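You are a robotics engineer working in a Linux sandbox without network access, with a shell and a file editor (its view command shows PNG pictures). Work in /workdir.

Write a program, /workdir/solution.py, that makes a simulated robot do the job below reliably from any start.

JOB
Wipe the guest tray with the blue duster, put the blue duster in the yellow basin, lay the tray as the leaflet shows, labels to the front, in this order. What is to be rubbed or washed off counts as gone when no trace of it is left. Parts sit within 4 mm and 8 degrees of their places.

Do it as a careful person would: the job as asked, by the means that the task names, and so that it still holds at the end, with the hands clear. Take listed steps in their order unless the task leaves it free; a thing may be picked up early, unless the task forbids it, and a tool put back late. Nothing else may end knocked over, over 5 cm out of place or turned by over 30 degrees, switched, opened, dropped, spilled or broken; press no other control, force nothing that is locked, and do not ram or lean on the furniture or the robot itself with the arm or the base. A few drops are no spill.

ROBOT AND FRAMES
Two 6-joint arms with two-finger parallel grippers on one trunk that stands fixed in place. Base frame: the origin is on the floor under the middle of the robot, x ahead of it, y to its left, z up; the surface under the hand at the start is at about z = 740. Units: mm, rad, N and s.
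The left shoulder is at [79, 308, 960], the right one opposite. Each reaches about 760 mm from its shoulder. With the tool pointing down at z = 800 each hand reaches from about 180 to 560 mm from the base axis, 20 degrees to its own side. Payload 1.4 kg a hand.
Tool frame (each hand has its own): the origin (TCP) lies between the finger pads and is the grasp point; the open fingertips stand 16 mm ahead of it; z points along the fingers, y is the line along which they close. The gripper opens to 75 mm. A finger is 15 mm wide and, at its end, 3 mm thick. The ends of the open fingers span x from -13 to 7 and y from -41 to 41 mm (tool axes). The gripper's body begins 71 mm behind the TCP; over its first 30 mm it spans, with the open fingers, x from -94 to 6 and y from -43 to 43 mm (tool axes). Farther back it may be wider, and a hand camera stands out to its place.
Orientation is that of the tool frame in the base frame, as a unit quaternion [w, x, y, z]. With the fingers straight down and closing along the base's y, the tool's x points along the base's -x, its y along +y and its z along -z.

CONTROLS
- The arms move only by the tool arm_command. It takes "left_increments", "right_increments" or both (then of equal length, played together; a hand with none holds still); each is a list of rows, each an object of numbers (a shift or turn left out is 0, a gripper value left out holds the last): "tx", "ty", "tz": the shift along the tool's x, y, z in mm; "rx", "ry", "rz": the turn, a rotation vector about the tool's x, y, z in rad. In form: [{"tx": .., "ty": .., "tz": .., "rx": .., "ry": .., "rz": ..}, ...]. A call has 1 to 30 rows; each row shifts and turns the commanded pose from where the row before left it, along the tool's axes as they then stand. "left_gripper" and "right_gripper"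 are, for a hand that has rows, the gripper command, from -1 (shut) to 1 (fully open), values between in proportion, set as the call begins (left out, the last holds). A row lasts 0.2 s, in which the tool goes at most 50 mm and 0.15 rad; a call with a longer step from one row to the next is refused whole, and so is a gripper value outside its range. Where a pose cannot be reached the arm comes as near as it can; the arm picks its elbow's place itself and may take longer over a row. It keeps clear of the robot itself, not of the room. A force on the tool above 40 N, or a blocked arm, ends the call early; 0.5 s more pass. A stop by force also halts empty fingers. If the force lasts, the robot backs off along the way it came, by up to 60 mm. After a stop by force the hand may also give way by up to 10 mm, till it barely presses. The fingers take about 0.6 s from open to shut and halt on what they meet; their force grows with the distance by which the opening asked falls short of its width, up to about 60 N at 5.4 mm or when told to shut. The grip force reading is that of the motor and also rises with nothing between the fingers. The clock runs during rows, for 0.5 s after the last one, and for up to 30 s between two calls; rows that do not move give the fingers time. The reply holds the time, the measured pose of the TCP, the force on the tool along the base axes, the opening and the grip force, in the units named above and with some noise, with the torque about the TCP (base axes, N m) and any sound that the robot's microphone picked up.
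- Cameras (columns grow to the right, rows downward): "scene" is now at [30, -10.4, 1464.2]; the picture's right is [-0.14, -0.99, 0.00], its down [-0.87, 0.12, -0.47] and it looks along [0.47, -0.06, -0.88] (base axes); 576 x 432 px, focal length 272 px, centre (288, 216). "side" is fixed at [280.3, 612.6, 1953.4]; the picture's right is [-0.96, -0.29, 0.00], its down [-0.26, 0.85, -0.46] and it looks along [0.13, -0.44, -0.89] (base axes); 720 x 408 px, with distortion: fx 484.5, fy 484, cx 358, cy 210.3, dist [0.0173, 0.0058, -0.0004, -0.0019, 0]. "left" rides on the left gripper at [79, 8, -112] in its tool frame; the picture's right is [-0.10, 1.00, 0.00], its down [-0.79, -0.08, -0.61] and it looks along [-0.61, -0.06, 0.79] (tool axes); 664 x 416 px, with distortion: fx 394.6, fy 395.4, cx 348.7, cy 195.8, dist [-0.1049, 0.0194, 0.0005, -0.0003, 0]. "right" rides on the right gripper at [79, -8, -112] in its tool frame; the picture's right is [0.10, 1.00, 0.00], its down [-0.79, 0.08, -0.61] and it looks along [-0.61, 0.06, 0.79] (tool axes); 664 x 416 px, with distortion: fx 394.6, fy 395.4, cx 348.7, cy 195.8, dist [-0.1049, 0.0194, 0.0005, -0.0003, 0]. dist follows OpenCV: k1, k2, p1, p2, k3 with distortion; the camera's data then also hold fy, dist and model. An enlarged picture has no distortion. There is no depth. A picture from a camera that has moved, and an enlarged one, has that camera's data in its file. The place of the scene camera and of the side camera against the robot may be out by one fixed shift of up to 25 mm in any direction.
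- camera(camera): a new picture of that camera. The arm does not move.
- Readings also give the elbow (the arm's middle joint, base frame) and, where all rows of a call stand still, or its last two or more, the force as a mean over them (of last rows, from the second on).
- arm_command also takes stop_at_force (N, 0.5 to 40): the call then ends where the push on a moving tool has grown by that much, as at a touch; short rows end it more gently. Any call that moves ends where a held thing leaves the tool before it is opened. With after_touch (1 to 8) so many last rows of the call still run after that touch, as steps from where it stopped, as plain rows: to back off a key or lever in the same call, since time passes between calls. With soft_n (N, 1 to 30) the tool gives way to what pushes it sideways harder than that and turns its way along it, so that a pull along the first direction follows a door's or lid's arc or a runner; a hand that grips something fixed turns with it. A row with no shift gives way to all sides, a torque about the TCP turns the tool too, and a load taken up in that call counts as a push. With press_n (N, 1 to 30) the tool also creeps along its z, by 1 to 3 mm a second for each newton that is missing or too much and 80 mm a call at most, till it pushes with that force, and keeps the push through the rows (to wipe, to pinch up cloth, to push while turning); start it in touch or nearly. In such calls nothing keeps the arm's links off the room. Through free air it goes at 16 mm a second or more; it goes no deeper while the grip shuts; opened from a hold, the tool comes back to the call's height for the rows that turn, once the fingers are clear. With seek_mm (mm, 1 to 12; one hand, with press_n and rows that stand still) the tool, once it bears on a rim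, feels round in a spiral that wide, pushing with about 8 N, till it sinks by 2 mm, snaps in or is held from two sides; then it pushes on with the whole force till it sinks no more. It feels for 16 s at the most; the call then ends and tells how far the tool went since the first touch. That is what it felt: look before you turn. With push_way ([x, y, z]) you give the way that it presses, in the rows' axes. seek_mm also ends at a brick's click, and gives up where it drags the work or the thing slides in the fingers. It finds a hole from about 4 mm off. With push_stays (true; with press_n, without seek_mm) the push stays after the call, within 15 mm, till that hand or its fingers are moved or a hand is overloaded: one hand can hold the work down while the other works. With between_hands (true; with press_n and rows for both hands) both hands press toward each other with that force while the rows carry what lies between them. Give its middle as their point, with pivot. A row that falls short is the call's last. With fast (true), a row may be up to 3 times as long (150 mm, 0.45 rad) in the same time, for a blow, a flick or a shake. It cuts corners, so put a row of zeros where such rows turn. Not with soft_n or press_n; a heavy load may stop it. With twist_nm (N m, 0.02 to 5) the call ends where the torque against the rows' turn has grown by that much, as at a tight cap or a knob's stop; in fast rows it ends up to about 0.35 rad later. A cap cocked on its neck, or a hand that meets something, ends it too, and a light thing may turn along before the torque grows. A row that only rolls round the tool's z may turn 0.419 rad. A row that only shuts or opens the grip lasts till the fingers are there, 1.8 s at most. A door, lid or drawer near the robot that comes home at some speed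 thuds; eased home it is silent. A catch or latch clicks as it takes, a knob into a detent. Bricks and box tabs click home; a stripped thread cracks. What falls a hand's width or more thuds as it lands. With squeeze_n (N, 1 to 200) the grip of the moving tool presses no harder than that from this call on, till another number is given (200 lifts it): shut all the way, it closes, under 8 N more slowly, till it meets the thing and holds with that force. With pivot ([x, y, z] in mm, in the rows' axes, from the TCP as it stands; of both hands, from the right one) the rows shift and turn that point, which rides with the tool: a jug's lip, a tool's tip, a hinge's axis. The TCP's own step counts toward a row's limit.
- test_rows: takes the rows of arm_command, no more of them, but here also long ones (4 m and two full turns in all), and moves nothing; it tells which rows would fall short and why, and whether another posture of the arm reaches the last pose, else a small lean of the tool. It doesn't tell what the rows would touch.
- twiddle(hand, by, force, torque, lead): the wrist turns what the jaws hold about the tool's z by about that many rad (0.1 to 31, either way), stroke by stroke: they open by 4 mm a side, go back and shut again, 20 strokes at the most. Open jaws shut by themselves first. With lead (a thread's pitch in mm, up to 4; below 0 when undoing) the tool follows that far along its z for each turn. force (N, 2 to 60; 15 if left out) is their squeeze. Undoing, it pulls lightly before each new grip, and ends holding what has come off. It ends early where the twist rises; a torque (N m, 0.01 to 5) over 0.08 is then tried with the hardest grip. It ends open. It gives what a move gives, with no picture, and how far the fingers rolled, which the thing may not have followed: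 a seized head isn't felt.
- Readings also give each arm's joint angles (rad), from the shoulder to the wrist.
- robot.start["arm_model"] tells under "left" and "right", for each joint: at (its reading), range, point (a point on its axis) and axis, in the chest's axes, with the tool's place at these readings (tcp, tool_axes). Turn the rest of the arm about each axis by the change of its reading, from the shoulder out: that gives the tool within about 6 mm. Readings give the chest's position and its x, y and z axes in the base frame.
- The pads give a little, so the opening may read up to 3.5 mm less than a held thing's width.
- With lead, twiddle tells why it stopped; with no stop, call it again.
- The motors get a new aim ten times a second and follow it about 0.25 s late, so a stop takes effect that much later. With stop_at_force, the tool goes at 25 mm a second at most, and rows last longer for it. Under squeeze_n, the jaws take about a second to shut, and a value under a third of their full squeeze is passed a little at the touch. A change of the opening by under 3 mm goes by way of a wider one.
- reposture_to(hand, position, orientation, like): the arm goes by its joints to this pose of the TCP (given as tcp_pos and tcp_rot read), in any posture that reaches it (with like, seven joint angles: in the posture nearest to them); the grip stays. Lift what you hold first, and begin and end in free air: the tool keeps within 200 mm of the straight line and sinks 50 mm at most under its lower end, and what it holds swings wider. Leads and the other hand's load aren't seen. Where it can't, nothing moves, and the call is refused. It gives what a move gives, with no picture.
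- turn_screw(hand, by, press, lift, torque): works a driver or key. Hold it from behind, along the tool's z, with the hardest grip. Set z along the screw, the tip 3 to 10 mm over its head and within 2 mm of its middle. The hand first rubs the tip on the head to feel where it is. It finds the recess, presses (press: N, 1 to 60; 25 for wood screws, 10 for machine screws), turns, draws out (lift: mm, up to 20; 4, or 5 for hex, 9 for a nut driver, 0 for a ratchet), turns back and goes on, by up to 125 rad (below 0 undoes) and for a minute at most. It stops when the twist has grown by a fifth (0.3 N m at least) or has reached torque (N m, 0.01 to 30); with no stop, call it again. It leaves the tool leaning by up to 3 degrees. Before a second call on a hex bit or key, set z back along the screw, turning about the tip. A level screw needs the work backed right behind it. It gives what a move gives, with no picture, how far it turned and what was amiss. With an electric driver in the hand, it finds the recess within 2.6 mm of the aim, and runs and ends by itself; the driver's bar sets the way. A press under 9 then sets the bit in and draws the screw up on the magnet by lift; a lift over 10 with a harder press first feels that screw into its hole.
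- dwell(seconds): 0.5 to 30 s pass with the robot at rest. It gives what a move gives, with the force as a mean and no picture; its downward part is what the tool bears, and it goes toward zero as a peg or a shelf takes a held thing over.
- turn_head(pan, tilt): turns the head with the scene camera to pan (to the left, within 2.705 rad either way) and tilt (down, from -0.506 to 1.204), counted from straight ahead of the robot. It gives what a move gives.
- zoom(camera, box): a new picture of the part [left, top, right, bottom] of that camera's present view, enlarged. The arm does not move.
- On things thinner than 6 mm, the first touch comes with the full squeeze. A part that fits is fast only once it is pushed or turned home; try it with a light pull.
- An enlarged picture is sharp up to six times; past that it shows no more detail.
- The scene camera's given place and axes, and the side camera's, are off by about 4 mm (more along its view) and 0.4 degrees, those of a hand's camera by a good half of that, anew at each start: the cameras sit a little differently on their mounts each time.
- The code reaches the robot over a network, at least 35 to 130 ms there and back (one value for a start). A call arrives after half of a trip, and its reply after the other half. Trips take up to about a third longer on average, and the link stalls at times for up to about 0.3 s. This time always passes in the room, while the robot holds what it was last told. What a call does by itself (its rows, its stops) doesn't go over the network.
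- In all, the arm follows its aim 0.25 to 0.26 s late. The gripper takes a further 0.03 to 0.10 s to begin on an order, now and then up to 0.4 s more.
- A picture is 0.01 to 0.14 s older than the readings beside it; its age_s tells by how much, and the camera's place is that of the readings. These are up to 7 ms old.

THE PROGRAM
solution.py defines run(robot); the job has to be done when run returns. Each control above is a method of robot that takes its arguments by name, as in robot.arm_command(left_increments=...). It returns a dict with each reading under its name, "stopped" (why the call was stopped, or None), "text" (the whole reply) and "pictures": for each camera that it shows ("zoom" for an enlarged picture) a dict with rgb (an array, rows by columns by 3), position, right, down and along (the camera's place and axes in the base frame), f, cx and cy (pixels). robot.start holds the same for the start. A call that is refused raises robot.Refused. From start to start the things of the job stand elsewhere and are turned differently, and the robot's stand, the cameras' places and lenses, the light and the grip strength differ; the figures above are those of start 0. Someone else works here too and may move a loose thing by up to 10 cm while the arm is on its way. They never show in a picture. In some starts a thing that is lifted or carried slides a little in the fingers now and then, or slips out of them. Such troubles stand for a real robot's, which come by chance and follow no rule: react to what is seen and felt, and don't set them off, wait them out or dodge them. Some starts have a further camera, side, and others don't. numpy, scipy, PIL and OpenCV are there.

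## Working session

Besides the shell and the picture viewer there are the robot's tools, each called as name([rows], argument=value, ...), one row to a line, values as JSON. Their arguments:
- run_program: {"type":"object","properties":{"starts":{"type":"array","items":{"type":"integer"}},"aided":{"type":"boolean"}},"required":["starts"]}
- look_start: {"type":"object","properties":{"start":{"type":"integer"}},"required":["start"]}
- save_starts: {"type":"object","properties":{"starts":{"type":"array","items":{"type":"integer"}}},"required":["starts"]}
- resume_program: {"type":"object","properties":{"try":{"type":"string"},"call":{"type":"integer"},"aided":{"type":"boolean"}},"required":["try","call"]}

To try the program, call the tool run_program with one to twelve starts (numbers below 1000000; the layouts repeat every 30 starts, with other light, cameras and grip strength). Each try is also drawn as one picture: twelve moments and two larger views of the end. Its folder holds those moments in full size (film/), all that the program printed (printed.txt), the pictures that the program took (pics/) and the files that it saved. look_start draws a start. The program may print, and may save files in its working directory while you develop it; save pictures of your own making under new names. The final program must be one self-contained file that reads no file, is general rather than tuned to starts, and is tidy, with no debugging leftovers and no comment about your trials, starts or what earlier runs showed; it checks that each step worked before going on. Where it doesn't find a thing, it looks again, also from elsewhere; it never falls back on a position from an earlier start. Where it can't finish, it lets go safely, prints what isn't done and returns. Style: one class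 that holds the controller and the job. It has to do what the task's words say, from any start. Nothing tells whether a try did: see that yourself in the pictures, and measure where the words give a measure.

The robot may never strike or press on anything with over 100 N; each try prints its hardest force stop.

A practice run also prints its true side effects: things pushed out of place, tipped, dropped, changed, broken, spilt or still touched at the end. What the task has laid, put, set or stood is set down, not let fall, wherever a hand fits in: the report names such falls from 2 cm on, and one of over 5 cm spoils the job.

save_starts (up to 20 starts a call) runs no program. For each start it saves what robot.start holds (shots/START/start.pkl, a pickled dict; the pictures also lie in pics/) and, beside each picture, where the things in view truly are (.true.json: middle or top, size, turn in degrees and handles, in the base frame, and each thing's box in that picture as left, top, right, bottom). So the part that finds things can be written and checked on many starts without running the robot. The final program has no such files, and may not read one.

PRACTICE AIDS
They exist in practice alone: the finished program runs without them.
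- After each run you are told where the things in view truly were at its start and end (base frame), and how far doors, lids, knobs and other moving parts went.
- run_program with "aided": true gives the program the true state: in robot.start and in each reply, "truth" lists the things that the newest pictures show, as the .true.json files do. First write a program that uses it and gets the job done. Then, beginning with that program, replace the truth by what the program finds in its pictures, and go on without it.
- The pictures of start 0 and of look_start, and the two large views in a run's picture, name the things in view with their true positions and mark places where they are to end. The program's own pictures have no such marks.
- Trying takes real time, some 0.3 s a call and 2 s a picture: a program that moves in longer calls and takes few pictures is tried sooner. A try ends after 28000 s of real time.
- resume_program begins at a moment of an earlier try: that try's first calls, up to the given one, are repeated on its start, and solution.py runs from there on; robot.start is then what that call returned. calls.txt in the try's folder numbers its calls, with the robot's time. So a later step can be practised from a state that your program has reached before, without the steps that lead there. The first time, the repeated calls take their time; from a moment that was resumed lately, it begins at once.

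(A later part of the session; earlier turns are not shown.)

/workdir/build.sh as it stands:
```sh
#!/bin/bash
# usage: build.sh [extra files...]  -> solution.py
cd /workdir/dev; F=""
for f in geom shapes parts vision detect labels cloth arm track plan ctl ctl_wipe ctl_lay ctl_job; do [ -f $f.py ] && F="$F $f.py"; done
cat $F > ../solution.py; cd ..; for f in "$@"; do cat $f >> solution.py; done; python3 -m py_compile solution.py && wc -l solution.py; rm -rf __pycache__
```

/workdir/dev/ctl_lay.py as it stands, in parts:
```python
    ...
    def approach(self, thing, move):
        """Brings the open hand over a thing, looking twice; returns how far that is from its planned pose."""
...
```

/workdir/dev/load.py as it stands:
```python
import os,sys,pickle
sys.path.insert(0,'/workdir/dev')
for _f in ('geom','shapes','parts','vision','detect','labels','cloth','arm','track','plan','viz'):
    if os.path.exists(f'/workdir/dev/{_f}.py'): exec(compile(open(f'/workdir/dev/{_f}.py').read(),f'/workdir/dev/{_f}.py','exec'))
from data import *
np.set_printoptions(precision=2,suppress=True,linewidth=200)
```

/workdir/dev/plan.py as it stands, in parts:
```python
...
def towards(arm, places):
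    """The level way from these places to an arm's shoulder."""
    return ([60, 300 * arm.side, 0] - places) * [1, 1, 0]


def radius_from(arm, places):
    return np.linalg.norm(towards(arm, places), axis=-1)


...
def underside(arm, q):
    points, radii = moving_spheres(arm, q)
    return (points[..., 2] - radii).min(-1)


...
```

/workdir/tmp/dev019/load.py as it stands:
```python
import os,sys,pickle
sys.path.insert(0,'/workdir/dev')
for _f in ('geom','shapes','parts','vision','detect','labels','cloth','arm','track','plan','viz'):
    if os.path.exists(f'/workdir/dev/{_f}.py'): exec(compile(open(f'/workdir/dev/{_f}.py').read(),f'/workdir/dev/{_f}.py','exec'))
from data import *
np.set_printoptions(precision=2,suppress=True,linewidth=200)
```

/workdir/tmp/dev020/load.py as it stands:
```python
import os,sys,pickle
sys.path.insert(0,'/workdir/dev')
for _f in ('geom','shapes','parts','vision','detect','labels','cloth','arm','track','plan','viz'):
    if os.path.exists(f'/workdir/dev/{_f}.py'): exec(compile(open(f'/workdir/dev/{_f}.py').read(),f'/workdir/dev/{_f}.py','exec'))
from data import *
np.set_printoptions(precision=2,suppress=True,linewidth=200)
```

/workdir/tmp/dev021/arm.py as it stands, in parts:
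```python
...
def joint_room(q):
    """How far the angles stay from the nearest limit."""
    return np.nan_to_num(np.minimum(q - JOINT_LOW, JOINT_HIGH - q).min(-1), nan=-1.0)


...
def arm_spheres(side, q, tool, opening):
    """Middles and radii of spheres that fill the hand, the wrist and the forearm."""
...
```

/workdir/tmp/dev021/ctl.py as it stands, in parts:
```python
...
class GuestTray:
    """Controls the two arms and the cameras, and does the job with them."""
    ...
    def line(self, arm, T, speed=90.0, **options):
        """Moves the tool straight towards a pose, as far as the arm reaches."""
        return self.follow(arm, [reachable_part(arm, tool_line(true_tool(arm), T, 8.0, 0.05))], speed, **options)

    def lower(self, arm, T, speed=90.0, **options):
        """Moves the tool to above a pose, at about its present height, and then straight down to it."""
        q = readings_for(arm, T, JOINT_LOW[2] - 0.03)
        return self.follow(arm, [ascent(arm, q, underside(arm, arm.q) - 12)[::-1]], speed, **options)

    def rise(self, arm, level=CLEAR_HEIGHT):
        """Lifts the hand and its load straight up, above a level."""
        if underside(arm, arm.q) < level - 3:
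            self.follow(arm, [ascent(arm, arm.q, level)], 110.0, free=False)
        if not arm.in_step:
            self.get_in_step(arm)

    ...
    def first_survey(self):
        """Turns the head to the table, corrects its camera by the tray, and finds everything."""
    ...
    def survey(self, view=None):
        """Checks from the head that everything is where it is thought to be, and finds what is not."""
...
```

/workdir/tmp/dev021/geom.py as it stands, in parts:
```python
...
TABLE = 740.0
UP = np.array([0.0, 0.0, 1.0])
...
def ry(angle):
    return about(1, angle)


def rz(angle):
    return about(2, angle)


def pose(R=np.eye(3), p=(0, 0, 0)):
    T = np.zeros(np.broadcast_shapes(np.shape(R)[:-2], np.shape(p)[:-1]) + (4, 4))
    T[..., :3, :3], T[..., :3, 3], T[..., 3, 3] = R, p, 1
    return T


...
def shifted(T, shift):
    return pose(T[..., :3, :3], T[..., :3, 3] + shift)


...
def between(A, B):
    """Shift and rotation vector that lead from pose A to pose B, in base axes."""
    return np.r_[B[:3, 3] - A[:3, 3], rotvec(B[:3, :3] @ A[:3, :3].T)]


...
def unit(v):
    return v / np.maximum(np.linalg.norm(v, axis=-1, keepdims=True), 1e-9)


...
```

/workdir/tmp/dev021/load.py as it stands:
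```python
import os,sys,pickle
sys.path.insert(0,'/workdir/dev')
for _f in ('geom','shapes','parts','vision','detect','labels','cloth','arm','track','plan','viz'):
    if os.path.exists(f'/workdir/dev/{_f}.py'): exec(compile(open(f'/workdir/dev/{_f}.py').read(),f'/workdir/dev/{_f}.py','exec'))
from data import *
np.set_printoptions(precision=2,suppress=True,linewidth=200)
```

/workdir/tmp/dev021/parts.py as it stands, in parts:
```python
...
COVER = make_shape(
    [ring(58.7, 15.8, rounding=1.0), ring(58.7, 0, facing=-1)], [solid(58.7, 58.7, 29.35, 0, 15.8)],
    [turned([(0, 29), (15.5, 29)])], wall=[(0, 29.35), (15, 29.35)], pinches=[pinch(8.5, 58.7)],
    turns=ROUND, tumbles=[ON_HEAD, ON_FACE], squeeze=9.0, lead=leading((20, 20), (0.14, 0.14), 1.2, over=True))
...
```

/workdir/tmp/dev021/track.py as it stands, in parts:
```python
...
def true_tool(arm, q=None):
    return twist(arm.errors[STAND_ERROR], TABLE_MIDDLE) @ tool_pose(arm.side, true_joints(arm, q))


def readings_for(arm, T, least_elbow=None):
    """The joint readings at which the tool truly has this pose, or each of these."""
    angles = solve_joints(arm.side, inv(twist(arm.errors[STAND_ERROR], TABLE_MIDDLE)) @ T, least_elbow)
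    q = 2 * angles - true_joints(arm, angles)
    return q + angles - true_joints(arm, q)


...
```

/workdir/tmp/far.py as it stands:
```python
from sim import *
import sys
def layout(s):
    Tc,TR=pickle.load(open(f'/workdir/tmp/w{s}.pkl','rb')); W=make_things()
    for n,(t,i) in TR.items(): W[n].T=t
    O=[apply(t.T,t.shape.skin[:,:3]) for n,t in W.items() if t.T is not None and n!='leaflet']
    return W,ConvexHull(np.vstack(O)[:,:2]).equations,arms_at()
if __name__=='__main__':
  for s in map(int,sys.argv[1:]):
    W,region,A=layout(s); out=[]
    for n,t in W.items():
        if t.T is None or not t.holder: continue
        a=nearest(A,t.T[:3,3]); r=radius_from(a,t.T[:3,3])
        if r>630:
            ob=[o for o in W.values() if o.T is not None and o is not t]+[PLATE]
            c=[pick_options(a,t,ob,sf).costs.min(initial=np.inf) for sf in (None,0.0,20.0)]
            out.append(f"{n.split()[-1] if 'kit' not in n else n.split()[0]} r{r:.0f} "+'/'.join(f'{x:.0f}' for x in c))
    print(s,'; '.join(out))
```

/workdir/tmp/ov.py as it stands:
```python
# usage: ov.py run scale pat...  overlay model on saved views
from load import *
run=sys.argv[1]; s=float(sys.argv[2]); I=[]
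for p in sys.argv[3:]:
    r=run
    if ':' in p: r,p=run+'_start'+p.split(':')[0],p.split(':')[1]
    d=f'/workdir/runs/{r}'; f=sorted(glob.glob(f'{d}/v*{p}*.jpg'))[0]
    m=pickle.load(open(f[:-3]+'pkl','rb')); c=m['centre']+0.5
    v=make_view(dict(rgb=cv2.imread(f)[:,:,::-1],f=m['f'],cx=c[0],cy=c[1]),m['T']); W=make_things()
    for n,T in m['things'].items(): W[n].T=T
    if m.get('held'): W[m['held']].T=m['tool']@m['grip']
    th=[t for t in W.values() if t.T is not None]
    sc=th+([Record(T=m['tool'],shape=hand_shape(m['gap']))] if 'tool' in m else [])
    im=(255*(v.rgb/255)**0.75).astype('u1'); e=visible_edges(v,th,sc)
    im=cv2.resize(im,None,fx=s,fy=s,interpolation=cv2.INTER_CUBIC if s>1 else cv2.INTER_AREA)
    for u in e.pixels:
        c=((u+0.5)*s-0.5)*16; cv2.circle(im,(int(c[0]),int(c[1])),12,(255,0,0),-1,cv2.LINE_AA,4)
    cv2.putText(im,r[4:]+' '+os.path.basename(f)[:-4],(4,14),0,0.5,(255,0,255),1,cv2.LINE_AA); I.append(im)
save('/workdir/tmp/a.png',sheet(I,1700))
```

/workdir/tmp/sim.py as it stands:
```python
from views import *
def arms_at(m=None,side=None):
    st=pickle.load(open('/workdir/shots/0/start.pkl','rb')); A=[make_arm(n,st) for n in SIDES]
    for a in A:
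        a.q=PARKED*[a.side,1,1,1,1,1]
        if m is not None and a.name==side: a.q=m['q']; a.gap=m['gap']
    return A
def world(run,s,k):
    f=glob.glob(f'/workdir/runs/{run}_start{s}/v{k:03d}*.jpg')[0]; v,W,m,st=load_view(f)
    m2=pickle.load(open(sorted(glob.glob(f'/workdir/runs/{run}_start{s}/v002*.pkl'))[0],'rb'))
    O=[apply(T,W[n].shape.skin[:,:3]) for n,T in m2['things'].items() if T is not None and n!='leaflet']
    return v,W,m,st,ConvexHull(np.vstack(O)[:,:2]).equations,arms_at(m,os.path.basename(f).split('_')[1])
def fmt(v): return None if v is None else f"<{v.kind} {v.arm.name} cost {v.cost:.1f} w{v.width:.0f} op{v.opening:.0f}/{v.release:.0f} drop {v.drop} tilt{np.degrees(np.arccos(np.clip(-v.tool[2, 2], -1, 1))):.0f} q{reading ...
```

```bash
cd /workdir; for s in 2 3 21 25; do grep -A12 "^rake(" runs/022_start$s/trace.txt | grep -v "rep hand\|survey\|   fit\|overview\|   find" | cut -c1-190; done | head -70
```

```text
rake( carton rack <rake left cost 1.7 way [-35. -60.   0.] q [ 0.3  1.1  1.   0.4  0.  -0.3]> )
  #20 23.9 arm left_in=30 tcp [355. 328. 932.] lag [-312.   84.  -13.  -79.   -2.  193.] F [-1.9, 0.6, -0.4] gap 74.9 
  #21 25.4 arm left_in=5 tcp [373. 236. 912.] lag [ -7.  10.   1. -18.  -7.   6.] F [-1.8, 0.0, 0.2] gap 74.9 
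  look v002_left_ <sup 0.91 n268 [ 3.6  5.  -0.6] [ 20.   6. -45.]>  
  #23 28.4 arm left_in=11 tcp [307. 226. 893.] lag [ -5. -13.  14. -18.  -6.  -6.] F [1.3, -0.2, 0.6] gap 74.9 
  look v003_left_ <sup 0.75 n791 [ 3.2 -2.5 -0.1] [-9.  3. -2.]>  
  #25 31.3 arm left_in=11 tcp [371. 173. 910.] lag [  6.  17. -16.  18.   7.  -7.] F [-2.0, 0.1, -0.7] gap 74.9 
  look v004_left_ <sup 0.88 n588 [ 0.6  1.3 -0.7] [ 3. -3.  0.]>  
  #27 34.1 arm left_in=10 tcp [564. 409. 896.] lag [  2.   4.  13. -24.   7.   3.] F [0.4, -0.2, 0.2] gap 74.9 
  look v005_left_carton_rack <sup 0.89 n375 [-0.5 -1.6 -1.3] [-1. -1. -2.]>  carton rack:1.30[ 0.4 -0.1] dental kit:1.05[0.5 1.7] 
  #29 36.6 arm left_gr=-1.0 left_in=9 tcp [654. 448. 797.] lag [  2.  23.  10. -15.   5.   3.] F [0.8, -0.6, 0.4] gap 0.0 
  look v006_left_carton_rack <sup 0.91 n272 [-0.4  0.   0.1] [-1.  1.  0.]>  carton rack:1.30[-0.4 -0. ] 
--
rake( back cover <rake right cost 2.1 way [-101.  -44.    0.] q [-0.   1.4  0.7  0.1 -0.   0.8]> )
  #50 59.4 arm right_i=30 tcp [278. -39. 914.] lag [ 9.  6. -5. -6. 10. 13.] F [-0.1, -1.1, 0.4] gap 74.9 
  look v009_right_ <sup 0.68 n525 [ 6.9  0.4 -3.9] [  8.  17. -63.]>  back glass:0.69[ 0.8 -1.7] front glass:0.83[ 0.3 -1.8] 
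  #52 62.2 arm right_i=10 tcp [ 250. -114.  895.] lag [  9. -13.  11. -10.   6.   3.] F [0.7, 1.6, 1.0] gap 74.9 
  look v010_right_ <sup 0.73 n857 [ 3.   1.  -0.1] [-1. -5. -5.]>  vanity kit:0.82[4.7 3.8] 
  #54 65.6 arm right_i=13 tcp [328. -99. 911.] lag [ -4.  10. -10.  12.  -6.  -9.] F [0.2, -0.8, -0.3] gap 74.9 
  look v011_right_ <sup 0.85 n532 [-1.5  2.   0.1] [-1. -3.  3.]>  
  #56 70.4 arm right_i=20 tcp [ 607. -281.  890.] lag [ -4.  14.  -6. -13.   9.   5.] F [-1.3, 0.8, -0.2] gap 74.9 
  look v012_right_back_cover <sup 0.80 n129 [-2.5 -2.3  0. ] [-4. -2. -0.]>  back cover:1.11[-1.1 -0.5] 
  #58 73.9 arm right_g=-1.0 right_i=14 tcp [ 759. -293.  780.] lag [ -0.   7.   4. -14.  -4.  10.] F [-3.6, 0.6, 1.9] gap 0.1 
  look v013_right_back_cover <sup 0.88 n85 [ 0.  -0.6 -0.6] [1. 4. 1.]>  back cover:1.11[-0.   0.3] 
rake( carton rack <rake left cost 1.2 way [-70.  -1.   0.] q [ 0.   1.2  0.8  0.9  0.  -0. ]> )
  #20 24.6 arm left_in=30 tcp [372. 352. 944.] lag [-480.  158.  -79.  -86.    3.  338.] F [-1.2, 0.0, 0.2] gap 75.0 
  #21 26.9 arm left_in=8 tcp [404. 190. 910.] lag [ -2.  15. -19.  -1.  -4.  10.] F [-2.0, 1.3, -0.5] gap 75.0 
  look v002_left_ <sup 0.86 n322 [-2.1 -5.8  3.5] [-16. -18. -34.]>  
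  #23 30.1 arm left_in=12 tcp [324. 176. 897.] lag [ -3.  -8.   5. -11.  -9. -10.] F [0.4, -0.9, 0.7] gap 75.0 
  look v003_left_ <sup 0.76 n943 [-2.2  1.7  1.2] [-3. -1. -0.]>  basin:1.04[ 0.3 -2.7] 
  #25 33.1 arm left_in=11 tcp [378. 119. 913.] lag [  5.  19. -23.  14.   6. -10.] F [-1.8, 0.6, -0.8] gap 75.0 
  look v004_left_ <sup 0.88 n535 [-0.8  0.6 -1.3] [ 2. -4. -2.]>  
  #27 36.1 arm left_in=11 tcp [552. 302. 883.] lag [ 5. 18. -5.  5. -8.  8.] F [-0.1, 0.2, -0.4] gap 75.0 
  look v005_left_carton_rack <sup 0.79 n615 [-0.3 -1.  -0.1] [-4.  0. -1.]>  carton rack:1.29[-0.2  0.5] 
  #29 38.4 arm left_gr=-1.0 left_in=8 tcp [599. 310. 797.] lag [ 6. 20.  2. -6. 10.  5.] F [-0.6, -0.1, 0.6] gap 0.1 
  look v006_left_carton_rack <sup 0.87 n287 [ 0.1  0.3 -0.3] [ 1. -1.  2.]>  carton rack:1.30[-0.3 -0.6] 
--
rake( soap dish <rake left cost 4.7 way [-110.   10.    0.] q [-0.   1.4  0.7  0.1  0.1 -1.5]> )
  #50 62.1 arm left_in=30 tcp [662. 246. 904.] lag [-83.  78. -57. -71.   1. -99.] F [-2.4, -0.4, -0.6] gap 0.1 
  #51 63.0 arm left_in=2 tcp [676. 195. 897.] lag [ -2.  21. -20.  -6.   0.  -5.] F [-3.6, 1.3, 0.7] gap 0.1 
  look v009_left_soap_dish <sup 0.74 n218 [-1.6  0.8 -2.1] [0. 4. 1.]>  soap dish:1.14[-0.  -0.3] 
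  #53 65.6 arm left_gr=-1.0 left_in=9 tcp [765. 235. 786.] lag [  6.  22. -23.  -8.  14.   7.] F [-1.3, -0.3, 0.6] gap 0.1 
  look v010_left_soap_dish <sup 0.60 n119 [ 0.4 -0.4 -1.4] [3. 3. 1.]>  soap dish:1.10[ 0.7 -0.2] 
  #55 66.7 arm left_in=2 tcp [768. 232. 789.] lag [ -6.  23. -19.  11. -12.  -6.] F [-3.5, -0.1, 0.5] gap 0.1 
  #56 68.0 arm left_in=3 tcp [768. 232. 772.] lag [ -5.  21. -17.  -4.  -8.  -2.] F [2.1, -0.9, -0.2] gap 0.1 
  #57 74.5 arm left_in=30 tcp [680. 242. 768.] lag [  8. -77. 132. -78.  14.   8.] F [2.9, -0.2, -1.5] gap 0.1 
  #58 76.1 arm left_in=5 tcp [660. 242. 768.] lag [  7. -25.  11.  -8.  14.   8.] F [1.6, -0.3, -0.9] gap 0.1 
  #59 77.3 arm left_in=3 tcp [663. 242. 803.] lag [  2. -22.   7.  20.  -1.   0.] F [1.6, 0.0, -1.0] gap 0.1 
--
rake( front cover <rake right cost 1.3 way [-109.   11.    0.] q [-0.   1.3  0.9  0.2  0.1 -1.5]> )
  #75 93.1 arm right_i=29 tcp [310. -85. 915.] lag [  6.  10.  -4. -16.   4.   3.] F [-1.4, -1.1, -0.5] gap 74.8 
  look v013_right_ <sup 0.65 n534 [-2.8  0.3  0.1] [  8. -14. -45.]>  basin:0.72[-0.4  2.4] front glass:1.01[ 1.9 -0.7] 
  #77 96.3 arm right_i=11 tcp [ 261. -153.  896.] lag [  4. -13.  11. -15.   6.  -6.] F [1.4, 1.1, -0.4] gap 74.8 
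  look v014_right_ <sup 0.74 n894 [-4.7 -0.2  0.8] [5. 1. 2.]>  
  #79 99.3 arm right_i=11 tcp [ 332. -155.  910.] lag [ -5.  11. -11.   9.  -7.  -9.] F [-1.2, -1.5, 0.6] gap 74.8 
  look v015_right_ <sup 0.80 n379 [-2.5 -1.  -0.4] [ 1. -0.  0.]>  soap dish:0.95[ 1.2 -1.4] 
  #81 102.7 arm right_i=13 tcp [ 612. -420.  925.] lag [ -3.  20. -21.  -7.  -8.  -7.] F [-2.8, 1.6, -0.5] gap 74.8 
  look v016_right_front_cover <sup 0.78 n222 [-1.2  0.2  2.5] [ 1. -5.  7.]>  front cover:1.07[-1.8 -1.4] 
  #83 105.4 arm right_g=-1.0 right_i=10 tcp [ 723. -371.  788.] lag [  4.  20.  12. -24.  11.   4.] F [0.3, 0.0, 0.4] gap 0.1 
  look v017_right_front_cover <sup 0.88 n58 [ 0.   1.5 -1.1] [1. 2. 2.]>  front cover:1.10[0.4 0.5] 
  #85 106.5 arm right_i=2 tcp [ 722. -371.  785.] lag [-0. 18. -0. -3.  2. -1.] F [-2.3, 0.8, 0.8] gap 0.1 
rake( front coaster <rake right cost 3.0 way [-31.  16.   0.] q [ 0.4  1.4  0.7  0.3  0.  -1.6]> )
  #20 25.5 arm right_i=30 tcp [334. -26. 930.] lag [216.  85. -67. -23.  -0. 126.] F [-0.9, -0.3, -0.6] gap 75.3 
  #21 26.7 arm right_i=3 tcp [280.  44. 915.] lag [  2.  15. -16.  -4.   2.   6.] F [-0.5, -1.5, -1.5] gap 75.3 
  look v002_right_ <sup 0.75 n470 [ 6.6  2.  -0.9] [ -3.   0. -19.]>  
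  #23 30.4 arm right_i=13 tcp [262. -40. 898.] lag [  3. -14.  13. -15.   8.  -9.] F [2.2, 0.6, -0.7] gap 75.3 
  look v003_right_ <sup 0.71 n775 [-2.4 -2.1  0.5] [-2. 10.  6.]>  soap dish:0.93[-0.1 -1.6] 
  #25 33.9 arm right_i=13 tcp [340. -19. 912.] lag [  0.   8.  -6.   5.  -4. -10.] F [-1.6, -2.6, -0.8] gap 75.3 
  look v004_right_ <sup 0.88 n421 [ 0.4 -0.4 -0.9] [-3. -2. -2.]>  
  #27 37.0 arm right_i=11 tcp [ 650. -169.  926.] lag [ -3.  13.  -1.  -4. -13.  -7.] F [2.9, 0.7, 1.6] gap 75.3 
```

```bash
cd /workdir; grep -A7 "look v013" runs/022_start2/trace.txt | cut -c1-190; grep -A7 "look v017" runs/022_start3/trace.txt | cut -c1-190;  grep -A7 "look v01._left_soap " runs/022_start21/trace.txt | tail -9| cut -c1-190; ./py ../tmp/ov.py 022 0.8 3:017 3:018 2:013 2:014
```

```text
  look v013_right_back_cover <sup 0.88 n85 [ 0.  -0.6 -0.6] [1. 4. 1.]>  back cover:1.11[-0.   0.3] 
  #60 74.9 arm right_i=2 tcp [ 758. -288.  779.] lag [  6. -26.  15.  -8.   2.   3.] F [0.2, 0.1, -0.5] gap 0.1 
  #61 76.1 arm right_i=3 tcp [ 761. -288.  773.] lag [  2.  23. -10.   1.   2.  -6.] F [-1.9, 0.2, 1.7] gap 0.1 
  #62 82.7 arm right_i=30 tcp [ 675. -325.  764.] lag [-28. -75. 126. -72. -30. -20.] F [2.9, 0.6, -0.7] gap 0.1 
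  #63 84.2 arm right_i=5 tcp [ 655. -334.  762.] lag [ -5. -22.   3.  -2. -10.  -6.] F [2.8, 0.0, -1.1] gap 0.1 
  #64 85.4 arm right_i=3 tcp [ 655. -332.  795.] lag [ -2. -27.  10.  13.   1.  -1.] F [2.2, -0.8, -1.2] gap 0.1 
   fit back cover <sup 0.01 n75 [3.8 4.6 0. ] [ 0. -0.  0.]>
  look v014_right_back_cover <sup 0.17 n99 [ 1.  -0.1  1.3] [-1. -3.  1.]> UNPLACED back cover:0.02[0. 0.] DISTURBED
  look v017_right_front_cover <sup 0.88 n58 [ 0.   1.5 -1.1] [1. 2. 2.]>  front cover:1.10[0.4 0.5] 
  #85 106.5 arm right_i=2 tcp [ 722. -371.  785.] lag [-0. 18. -0. -3.  2. -1.] F [-2.3, 0.8, 0.8] gap 0.1 
  #86 107.7 arm right_i=3 tcp [ 722. -372.  772.] lag [  2.  24. -13. -10.   4.  -1.] F [-2.1, -0.1, 1.3] gap 0.1 
  #87 114.2 arm right_i=30 tcp [ 612. -362.  766.] lag [  8. -17.   3. -11.  14.  14.] F [1.4, -0.1, -1.2] gap 0.1 
  #88 115.4 arm right_i=3 tcp [ 613. -363.  800.] lag [  3. -20.   4.  19.   3.  -1.] F [0.3, -0.8, -0.7] gap 0.1 
   fit front cover <sup 0.04 n59 [-11.3   1.8  -0. ] [-0.  0. -0.]>
  look v018_right_front_cover <sup 0.51 n141 [-0.2  0.4  1. ] [-0. -1.  1.]>  front cover:0.02[0. 0.] DISTURBED
   FORGET front cover [ 628. -357.  740.]
   fit soap <sup 0.15 n81 [-4.7  5.9 -0. ] [ 0. -0.  8.]>
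  look v014_left_soap <sup 0.51 n251 [-0.3  0.1 -0. ] [4. 3. 2.]>  soap:0.18[0. 0.] DISTURBED
   FORGET soap [642. 496. 740.]
 sight -> False
survey( )
  #67 94.2 arm left_in=27 tcp [-153.  519.  947.] lag [ 7. 11. -9. -8. -2. -3.] F [1.4, -1.0, -1.0] gap 0.0 
  overview v015_scene
   fit front coaster <sup 0.69 n96 [ 1.3 -2.8  0. ] [-0. -0.  0.]>
   find soap:[710. 487. 740.]
```

View /workdir/tmp/a.png

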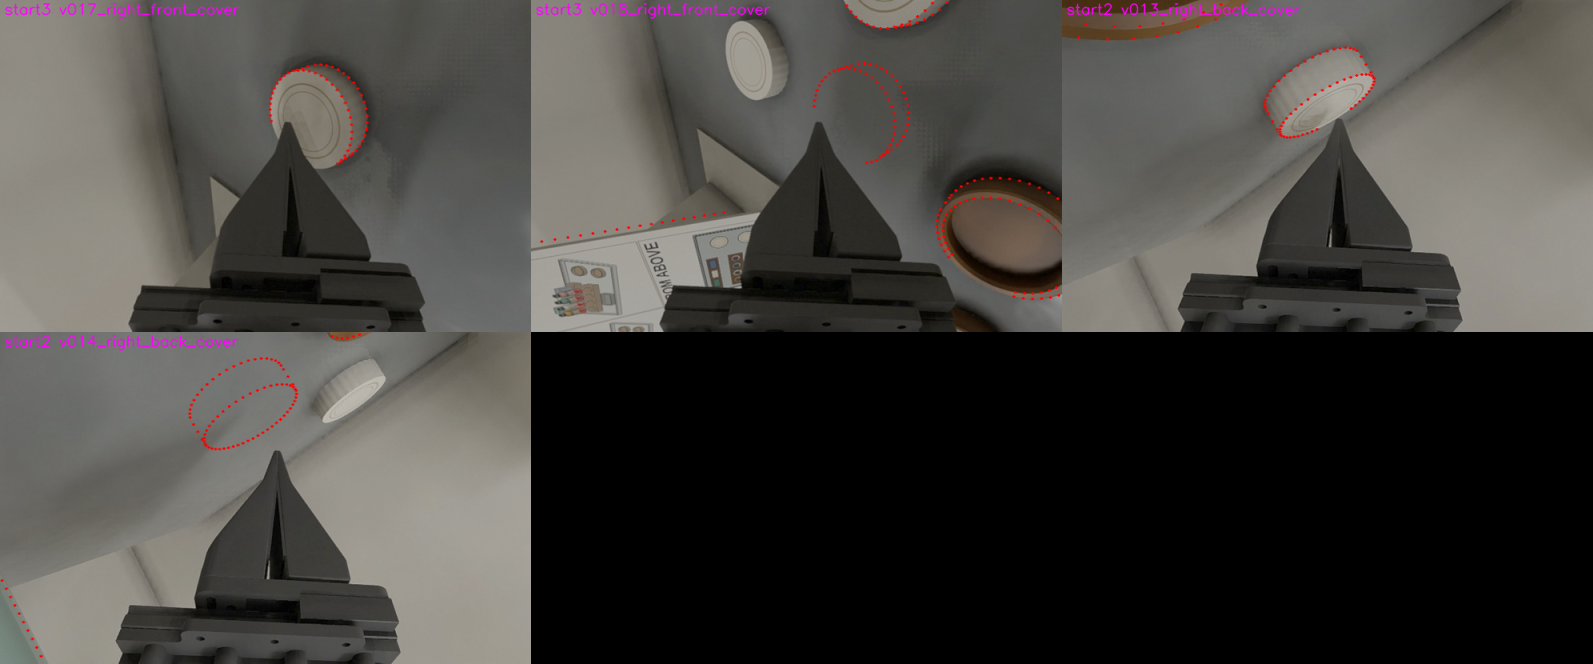

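```bash
cd /workdir; cat > tmp/raketest.py <<'E'


def _rake_work(self):
    self.first_survey()
    arm = self.arms[1]
    for opening, spin, tilt, press in ((30, 0, 0.85, 25), (0, 0, 0.85, 25), (0, 1.5, 0.9, 25), (30, 0, 0.85, 8), (12, 0.3, 0.85, 15)):
        covers = [p for p in self.parts if p.shape is COVER and p.T is not None]
        part = max(covers, key=lambda p: radius_from(arm, p.T[:3, 3]))
        top = part.T[:3, 3] + 15.8 * UP
        way = 30 * unit(towards(arm, top))
        R = rz(np.arctan2(-way[1], -way[0])) @ ry(np.pi - tilt) @ rz(spin)
        move = Record(arm=arm, tool=pose(R, top - 16 * R[:, 2]), opening=opening)
        before = part.T
        c = self.approach(part, move)
        if c is None:
            print("no approach")
            continue
        before = part.T
        self.lower(arm, shifted(c @ move.tool, 14 * UP), 70.0)
        for w in (0, way):
            self.line(arm, shifted(c @ move.tool, w - press * UP), 45.0, free=False)
        self.rise(arm, underside(arm, arm.q) + 35)
        self.survey()
        print(opening, spin, tilt, press, "r", round(radius_from(arm, before[:3, 3])), "->", None if part.T is None else between(before, part.T)[:3].round())


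_work = _rake_work
GuestTray.left_undone = lambda self: []
E
./build.sh dev/debug.py tmp/raketest.py
```

```text
2889 solution.py
```

run_program(starts=[3,26], aided=true)

```text
start 3: the program ran to its end; ended at 155 s after 138 calls; force stops 0; side effects: none; picture: runs/023_start3/film.png
truly, at the start (base frame, mm): blue duster middle [365.0, -349.0, 750.0]; guest tray middle [416.0, 19.0, 750.0], turned -87.0 degrees; basin top [365.0, -349.0, 744.0], turned -88.0 degrees; teak bottle stand middle [263.0, 324.0, 752.0], turned 81.0 degrees; shampoo miniature middle [587.0, 522.0, 787.0], turned -40.0 degrees; conditioner miniature middle [785.0, 308.0, 787.0], turned 16.0 degrees; shower gel miniature middle [485.0, 303.0, 787.0], turned -78.0 degrees; body lotion miniature middle [285.0, 512.0, 787.0], turned 29.0 degrees; teak carton rack middle [602.0, 308.0, 755.0], turned -88.0 degrees; dental kit carton middle [378.0, 352.0, 790.0], turned -67.0 degrees; vanity kit carton middle [383.0, 253.0, 777.0], turned -69.0 degrees; shower cap carton middle [403.0, 495.0, 777.0], turned -30.0 degrees; grey soap dish middle [783.0, 232.0, 749.0], turned 10.0 degrees; wrapped guest soap middle [606.0, 64.0, 751.0], turned -163.0 degrees; teak coaster middle [511.0, -227.0, 748.0], turned -87.0 degrees; tooth glass middle [609.0, -143.0, 783.0], turned -131.0 degrees
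truly, at the end (base frame, mm): blue duster middle [365.0, -349.0, 750.0]; guest tray middle [416.0, 19.0, 750.0], turned -87.0 degrees; basin top [365.0, -349.0, 744.0], turned -88.0 degrees; teak bottle stand middle [263.0, 324.0, 752.0], turned 81.0 degrees; shampoo miniature middle [587.0, 522.0, 787.0], turned -40.0 degrees; conditioner miniature middle [785.0, 308.0, 787.0], turned 16.0 degrees; shower gel miniature middle [485.0, 303.0, 787.0], turned -78.0 degrees; body lotion miniature middle [285.0, 512.0, 787.0], turned 29.0 degrees; teak carton rack middle [602.0, 308.0, 755.0], turned -88.0 degrees; dental kit carton middle [378.0, 352.0, 790.0], turned -67.0 degrees; vanity kit carton middle [383.0, 253.0, 777.0], turned -69.0 degrees; shower cap carton middle [403.0, 495.0, 777.0], turned -30.0 degrees; grey soap dish middle [783.0, 232.0, 749.0], turned 10.0 degrees; wrapped guest soap middle [606.0, 64.0, 751.0], turned -163.0 degrees; teak coaster middle [511.0, -227.0, 748.0], turned -87.0 degrees; tooth glass middle [609.0, -143.0, 783.0], turned -131.0 degrees
30 0 0.85 25 r 682 -> [0. 0. 0.]
0 0 0.85 25 r 682 -> [0. 0. 0.]
0 1.5 0.9 25 r 683 -> [0. 0. 0.]
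30 0 0.85 8 r 682 -> [0. 0. 0.]
12 0.3 0.85 15 r 683 -> [0. 0. 0.]
154 s; tries 00000000000000000
Done: tray wiped, duster in the basin, tray laid.

start 26: the program ran to its end; ended at 151 s after 125 calls; force stops 0; side effects: none; picture: runs/023_start26/film.png
truly, at the start (base frame, mm): blue duster middle [300.0, -293.0, 750.0]; guest tray middle [360.0, 50.0, 750.0], turned -90.0 degrees; basin top [300.0, -293.0, 744.0], turned -93.0 degrees; teak bottle stand middle [229.0, 446.0, 752.0], turned -95.0 degrees; shampoo miniature middle [531.0, 226.0, 787.0], turned 176.0 degrees; conditioner miniature middle [323.0, 549.0, 787.0], turned 162.0 degrees; shower gel miniature middle [223.0, 272.0, 787.0], turned -106.0 degrees; body lotion miniature middle [655.0, 314.0, 787.0], turned -123.0 degrees; teak carton rack middle [439.0, 354.0, 755.0], turned -98.0 degrees; dental kit carton middle [307.0, 323.0, 790.0], turned -90.0 degrees; vanity kit carton middle [535.0, 65.0, 777.0], turned -70.0 degrees; shower cap carton middle [528.0, 575.0, 777.0], turned 93.0 degrees; grey soap dish middle [597.0, 469.0, 749.0], turned 7.0 degrees; wrapped guest soap middle [567.0, 311.0, 751.0], turned -140.0 degrees; teak coaster middle [443.0, -483.0, 748.0], turned 42.0 degrees; tooth glass middle [596.0, -277.0, 783.0], turned 57.0 degrees
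truly, at the end (base frame, mm): blue duster middle [300.0, -293.0, 750.0]; guest tray middle [360.0, 50.0, 750.0], turned -90.0 degrees; basin top [300.0, -293.0, 744.0], turned -93.0 degrees; teak bottle stand middle [229.0, 446.0, 752.0], turned -95.0 degrees; shampoo miniature middle [531.0, 226.0, 787.0], turned 176.0 degrees; conditioner miniature middle [323.0, 549.0, 787.0], turned 162.0 degrees; shower gel miniature middle [223.0, 272.0, 787.0], turned -106.0 degrees; body lotion miniature middle [655.0, 314.0, 787.0], turned -123.0 degrees; teak carton rack middle [439.0, 354.0, 755.0], turned -98.0 degrees; dental kit carton middle [307.0, 323.0, 790.0], turned -90.0 degrees; vanity kit carton middle [535.0, 65.0, 777.0], turned -70.0 degrees; shower cap carton middle [528.0, 575.0, 777.0], turned 93.0 degrees; grey soap dish middle [597.0, 469.0, 749.0], turned 7.0 degrees; wrapped guest soap middle [567.0, 311.0, 751.0], turned -140.0 degrees; teak coaster middle [443.0, -483.0, 748.0], turned 42.0 degrees; tooth glass middle [595.0, -277.0, 783.0], turned 59.0 degrees
30 0 0.85 25 r 674 -> [0. 0. 0.]
0 0 0.85 25 r 674 -> [0. 0. 0.]
0 1.5 0.9 25 r 674 -> [0. 0. 0.]
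30 0 0.85 8 r 676 -> [0. 0. 0.]
no approach
151 s; tries 00000000000000000
Done: tray wiped, duster in the basin, tray laid.
```

```bash
cd /workdir; cat > tmp/reach.py <<'E'
from far import *
A=arms_at(); a=A[1]
def maxr(R,pt,z,opening,elbow):
    lo,hi=np.full(len(R),600.),np.full(len(R),820.)
    for _ in range(12):
        r=(lo+hi)/2; T=pose(R,np.c_[60+r,np.full(len(R),-300.),np.full(len(R),z)]-R@pt); q=readings_for(a,T)
        ok=(joint_room(q+[0,0,0.58-elbow,0,0,0])>0); lo=np.where(ok,r,lo); hi=np.where(ok,hi,r)
    T=pose(R,np.c_[60+lo,np.full(len(R),-300.),np.full(len(R),z)]-R@pt); q=readings_for(a,T)
    P,rad=arm_spheres(a.side,q,T,opening); low=(P[...,2]-rad-TABLE)
    return lo,low.min(1),low[:,rad>8].min(1),q
for elbow in (0.6,0.45,0.35):
  for tilt in (55,60,65,70):
    R=np.array([rz(y)@ry(np.pi-np.radians(tilt))@rz(s) for y in np.arange(-.4,.41,.05) for s in np.arange(1.0,2.3,.1)])
    r,l,b,q=maxr(R,np.array([0,0,16.]),754,0.,elbow); r=np.where((l>1)&(b>3),r,0); k=np.nanargmax(r)
    print('tip',elbow,tilt,r[k].round(),l[k].round(),b[k].round(),q[k].round(2))
  for tilt in (52,55,57.5,60):
    R=np.array([ry(np.pi-np.radians(tilt))])
    print('pinch',elbow,tilt,[ (x,[v[0].round() for v in maxr(R,np.array([x,0,15.]),752,75.,elbow)[:3]]) for x in(-4,1,6)])
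for s,k in((15,158),(25,168)):
    v,W,m,st,region,B=world('021',s,k)
    for n in('front cover','back cover'): print(s,n,W[n].T[:3,3].round(),radius_from(a,W[n].T[:3,3]).round())
    print((m['tool']-true_tool(B[1]))[:3,3])
E
./py ../tmp/reach.py
```

```text
tip 0.6 55 746.0 10.0 10.0 [-0.    1.53  0.6   0.06  0.2   2.04]
tip 0.6 60 753.0 7.0 7.0 [-0.    1.56  0.6  -0.06  0.22  1.93]
tip 0.6 65 758.0 4.0 4.0 [-0.    1.59  0.6  -0.19  0.23  1.81]
tip 0.6 70 760.0 5.0 5.0 [-0.    1.62  0.6  -0.3   0.23  1.59]
pinch 0.6 52 [(-4, [np.float64(704.0), np.float64(3.0), np.float64(12.0)]), (1, [np.float64(701.0), np.float64(7.0), np.float64(16.0)]), (6, [np.float64(698.0), np.float64(11.0), np.float64(20.0)])]
pinch 0.6 55 [(-4, [np.float64(713.0), np.float64(3.0), np.float64(4.0)]), (1, [np.float64(710.0), np.float64(7.0), np.float64(9.0)]), (6, [np.float64(708.0), np.float64(11.0), np.float64(13.0)])]
pinch 0.6 57.5 [(-4, [np.float64(720.0), np.float64(-2.0), np.float64(-2.0)]), (1, [np.float64(718.0), np.float64(2.0), np.float64(2.0)]), (6, [np.float64(715.0), np.float64(6.0), np.float64(6.0)])]
pinch 0.6 60 [(-4, [np.float64(727.0), np.float64(-9.0), np.float64(-9.0)]), (1, [np.float64(725.0), np.float64(-5.0), np.float64(-5.0)]), (6, [np.float64(723.0), np.float64(-1.0), np.float64(-1.0)])]
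tip 0.45 55 752.0 10.0 10.0 [-0.    1.6   0.45  0.13  0.2   2.04]
tip 0.45 60 758.0 7.0 7.0 [-0.    1.63  0.45  0.01  0.22  1.93]
tip 0.45 65 763.0 4.0 4.0 [-0.    1.66  0.45 -0.11  0.23  1.81]
tip 0.45 70 766.0 5.0 5.0 [-0.    1.69  0.45 -0.22  0.23  1.59]
pinch 0.45 52 [(-4, [np.float64(709.0), np.float64(3.0), np.float64(12.0)]), (1, [np.float64(707.0), np.float64(7.0), np.float64(16.0)]), (6, [np.float64(704.0), np.float64(11.0), np.float64(20.0)])]
pinch 0.45 55 [(-4, [np.float64(719.0), np.float64(3.0), np.float64(4.0)]), (1, [np.float64(716.0), np.float64(7.0), np.float64(9.0)]), (6, [np.float64(713.0), np.float64(11.0), np.float64(13.0)])]
pinch 0.45 57.5 [(-4, [np.float64(726.0), np.float64(-2.0), np.float64(-2.0)]), (1, [np.float64(723.0), np.float64(2.0), np.float64(2.0)]), (6, [np.float64(721.0), np.float64(6.0), np.float64(6.0)])]
pinch 0.45 60 [(-4, [np.float64(732.0), np.float64(-9.0), np.float64(-9.0)]), (1, [np.float64(730.0), np.float64(-5.0), np.float64(-5.0)]), (6, [np.float64(728.0), np.float64(-1.0), np.float64(-1.0)])]
tip 0.35 55 754.0 10.0 10.0 [-0.    1.65  0.35  0.19  0.2   2.04]
tip 0.35 60 760.0 7.0 7.0 [-0.    1.68  0.35  0.06  0.22  1.93]
tip 0.35 65 765.0 4.0 4.0 [-0.    1.71  0.35 -0.06  0.23  1.81]
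tip 0.35 70 768.0 5.0 5.0 [-0.    1.74  0.35 -0.17  0.23  1.59]
pinch 0.35 52 [(-4, [np.float64(712.0), np.float64(3.0), np.float64(12.0)]), (1, [np.float64(709.0), np.float64(7.0), np.float64(16.0)]), (6, [np.float64(706.0), np.float64(11.0), np.float64(20.0)])]
pinch 0.35 55 [(-4, [np.float64(721.0), np.float64(3.0), np.float64(4.0)]), (1, [np.float64(718.0), np.float64(7.0), np.float64(9.0)]), (6, [np.float64(715.0), np.float64(11.0), np.float64(13.0)])]
pinch 0.35 57.5 [(-4, [np.float64(728.0), np.float64(-2.0), np.float64(-2.0)]), (1, [np.float64(726.0), np.float64(2.0), np.float64(2.0)]), (6, [np.float64(723.0), np.float64(6.0), np.float64(6.0)])]
pinch 0.35 60 [(-4, [np.float64(735.0), np.float64(-9.0), np.float64(-9.0)]), (1, [np.float64(732.0), np.float64(-5.0), np.float64(-5.0)]), (6, [np.float64(730.0), np.float64(-1.0), np.float64(-1.0)])]
15 front cover [ 787. -290.  740.] 727.0
15 back cover [ 469. -139.  822.] 440.0
[-8.16 -3.71  6.23]
25 front cover [ 478. -480.  740.] 455.0
25 back cover [ 778. -363.  740.] 721.0
[ 3.12 -1.96  2.98]
```

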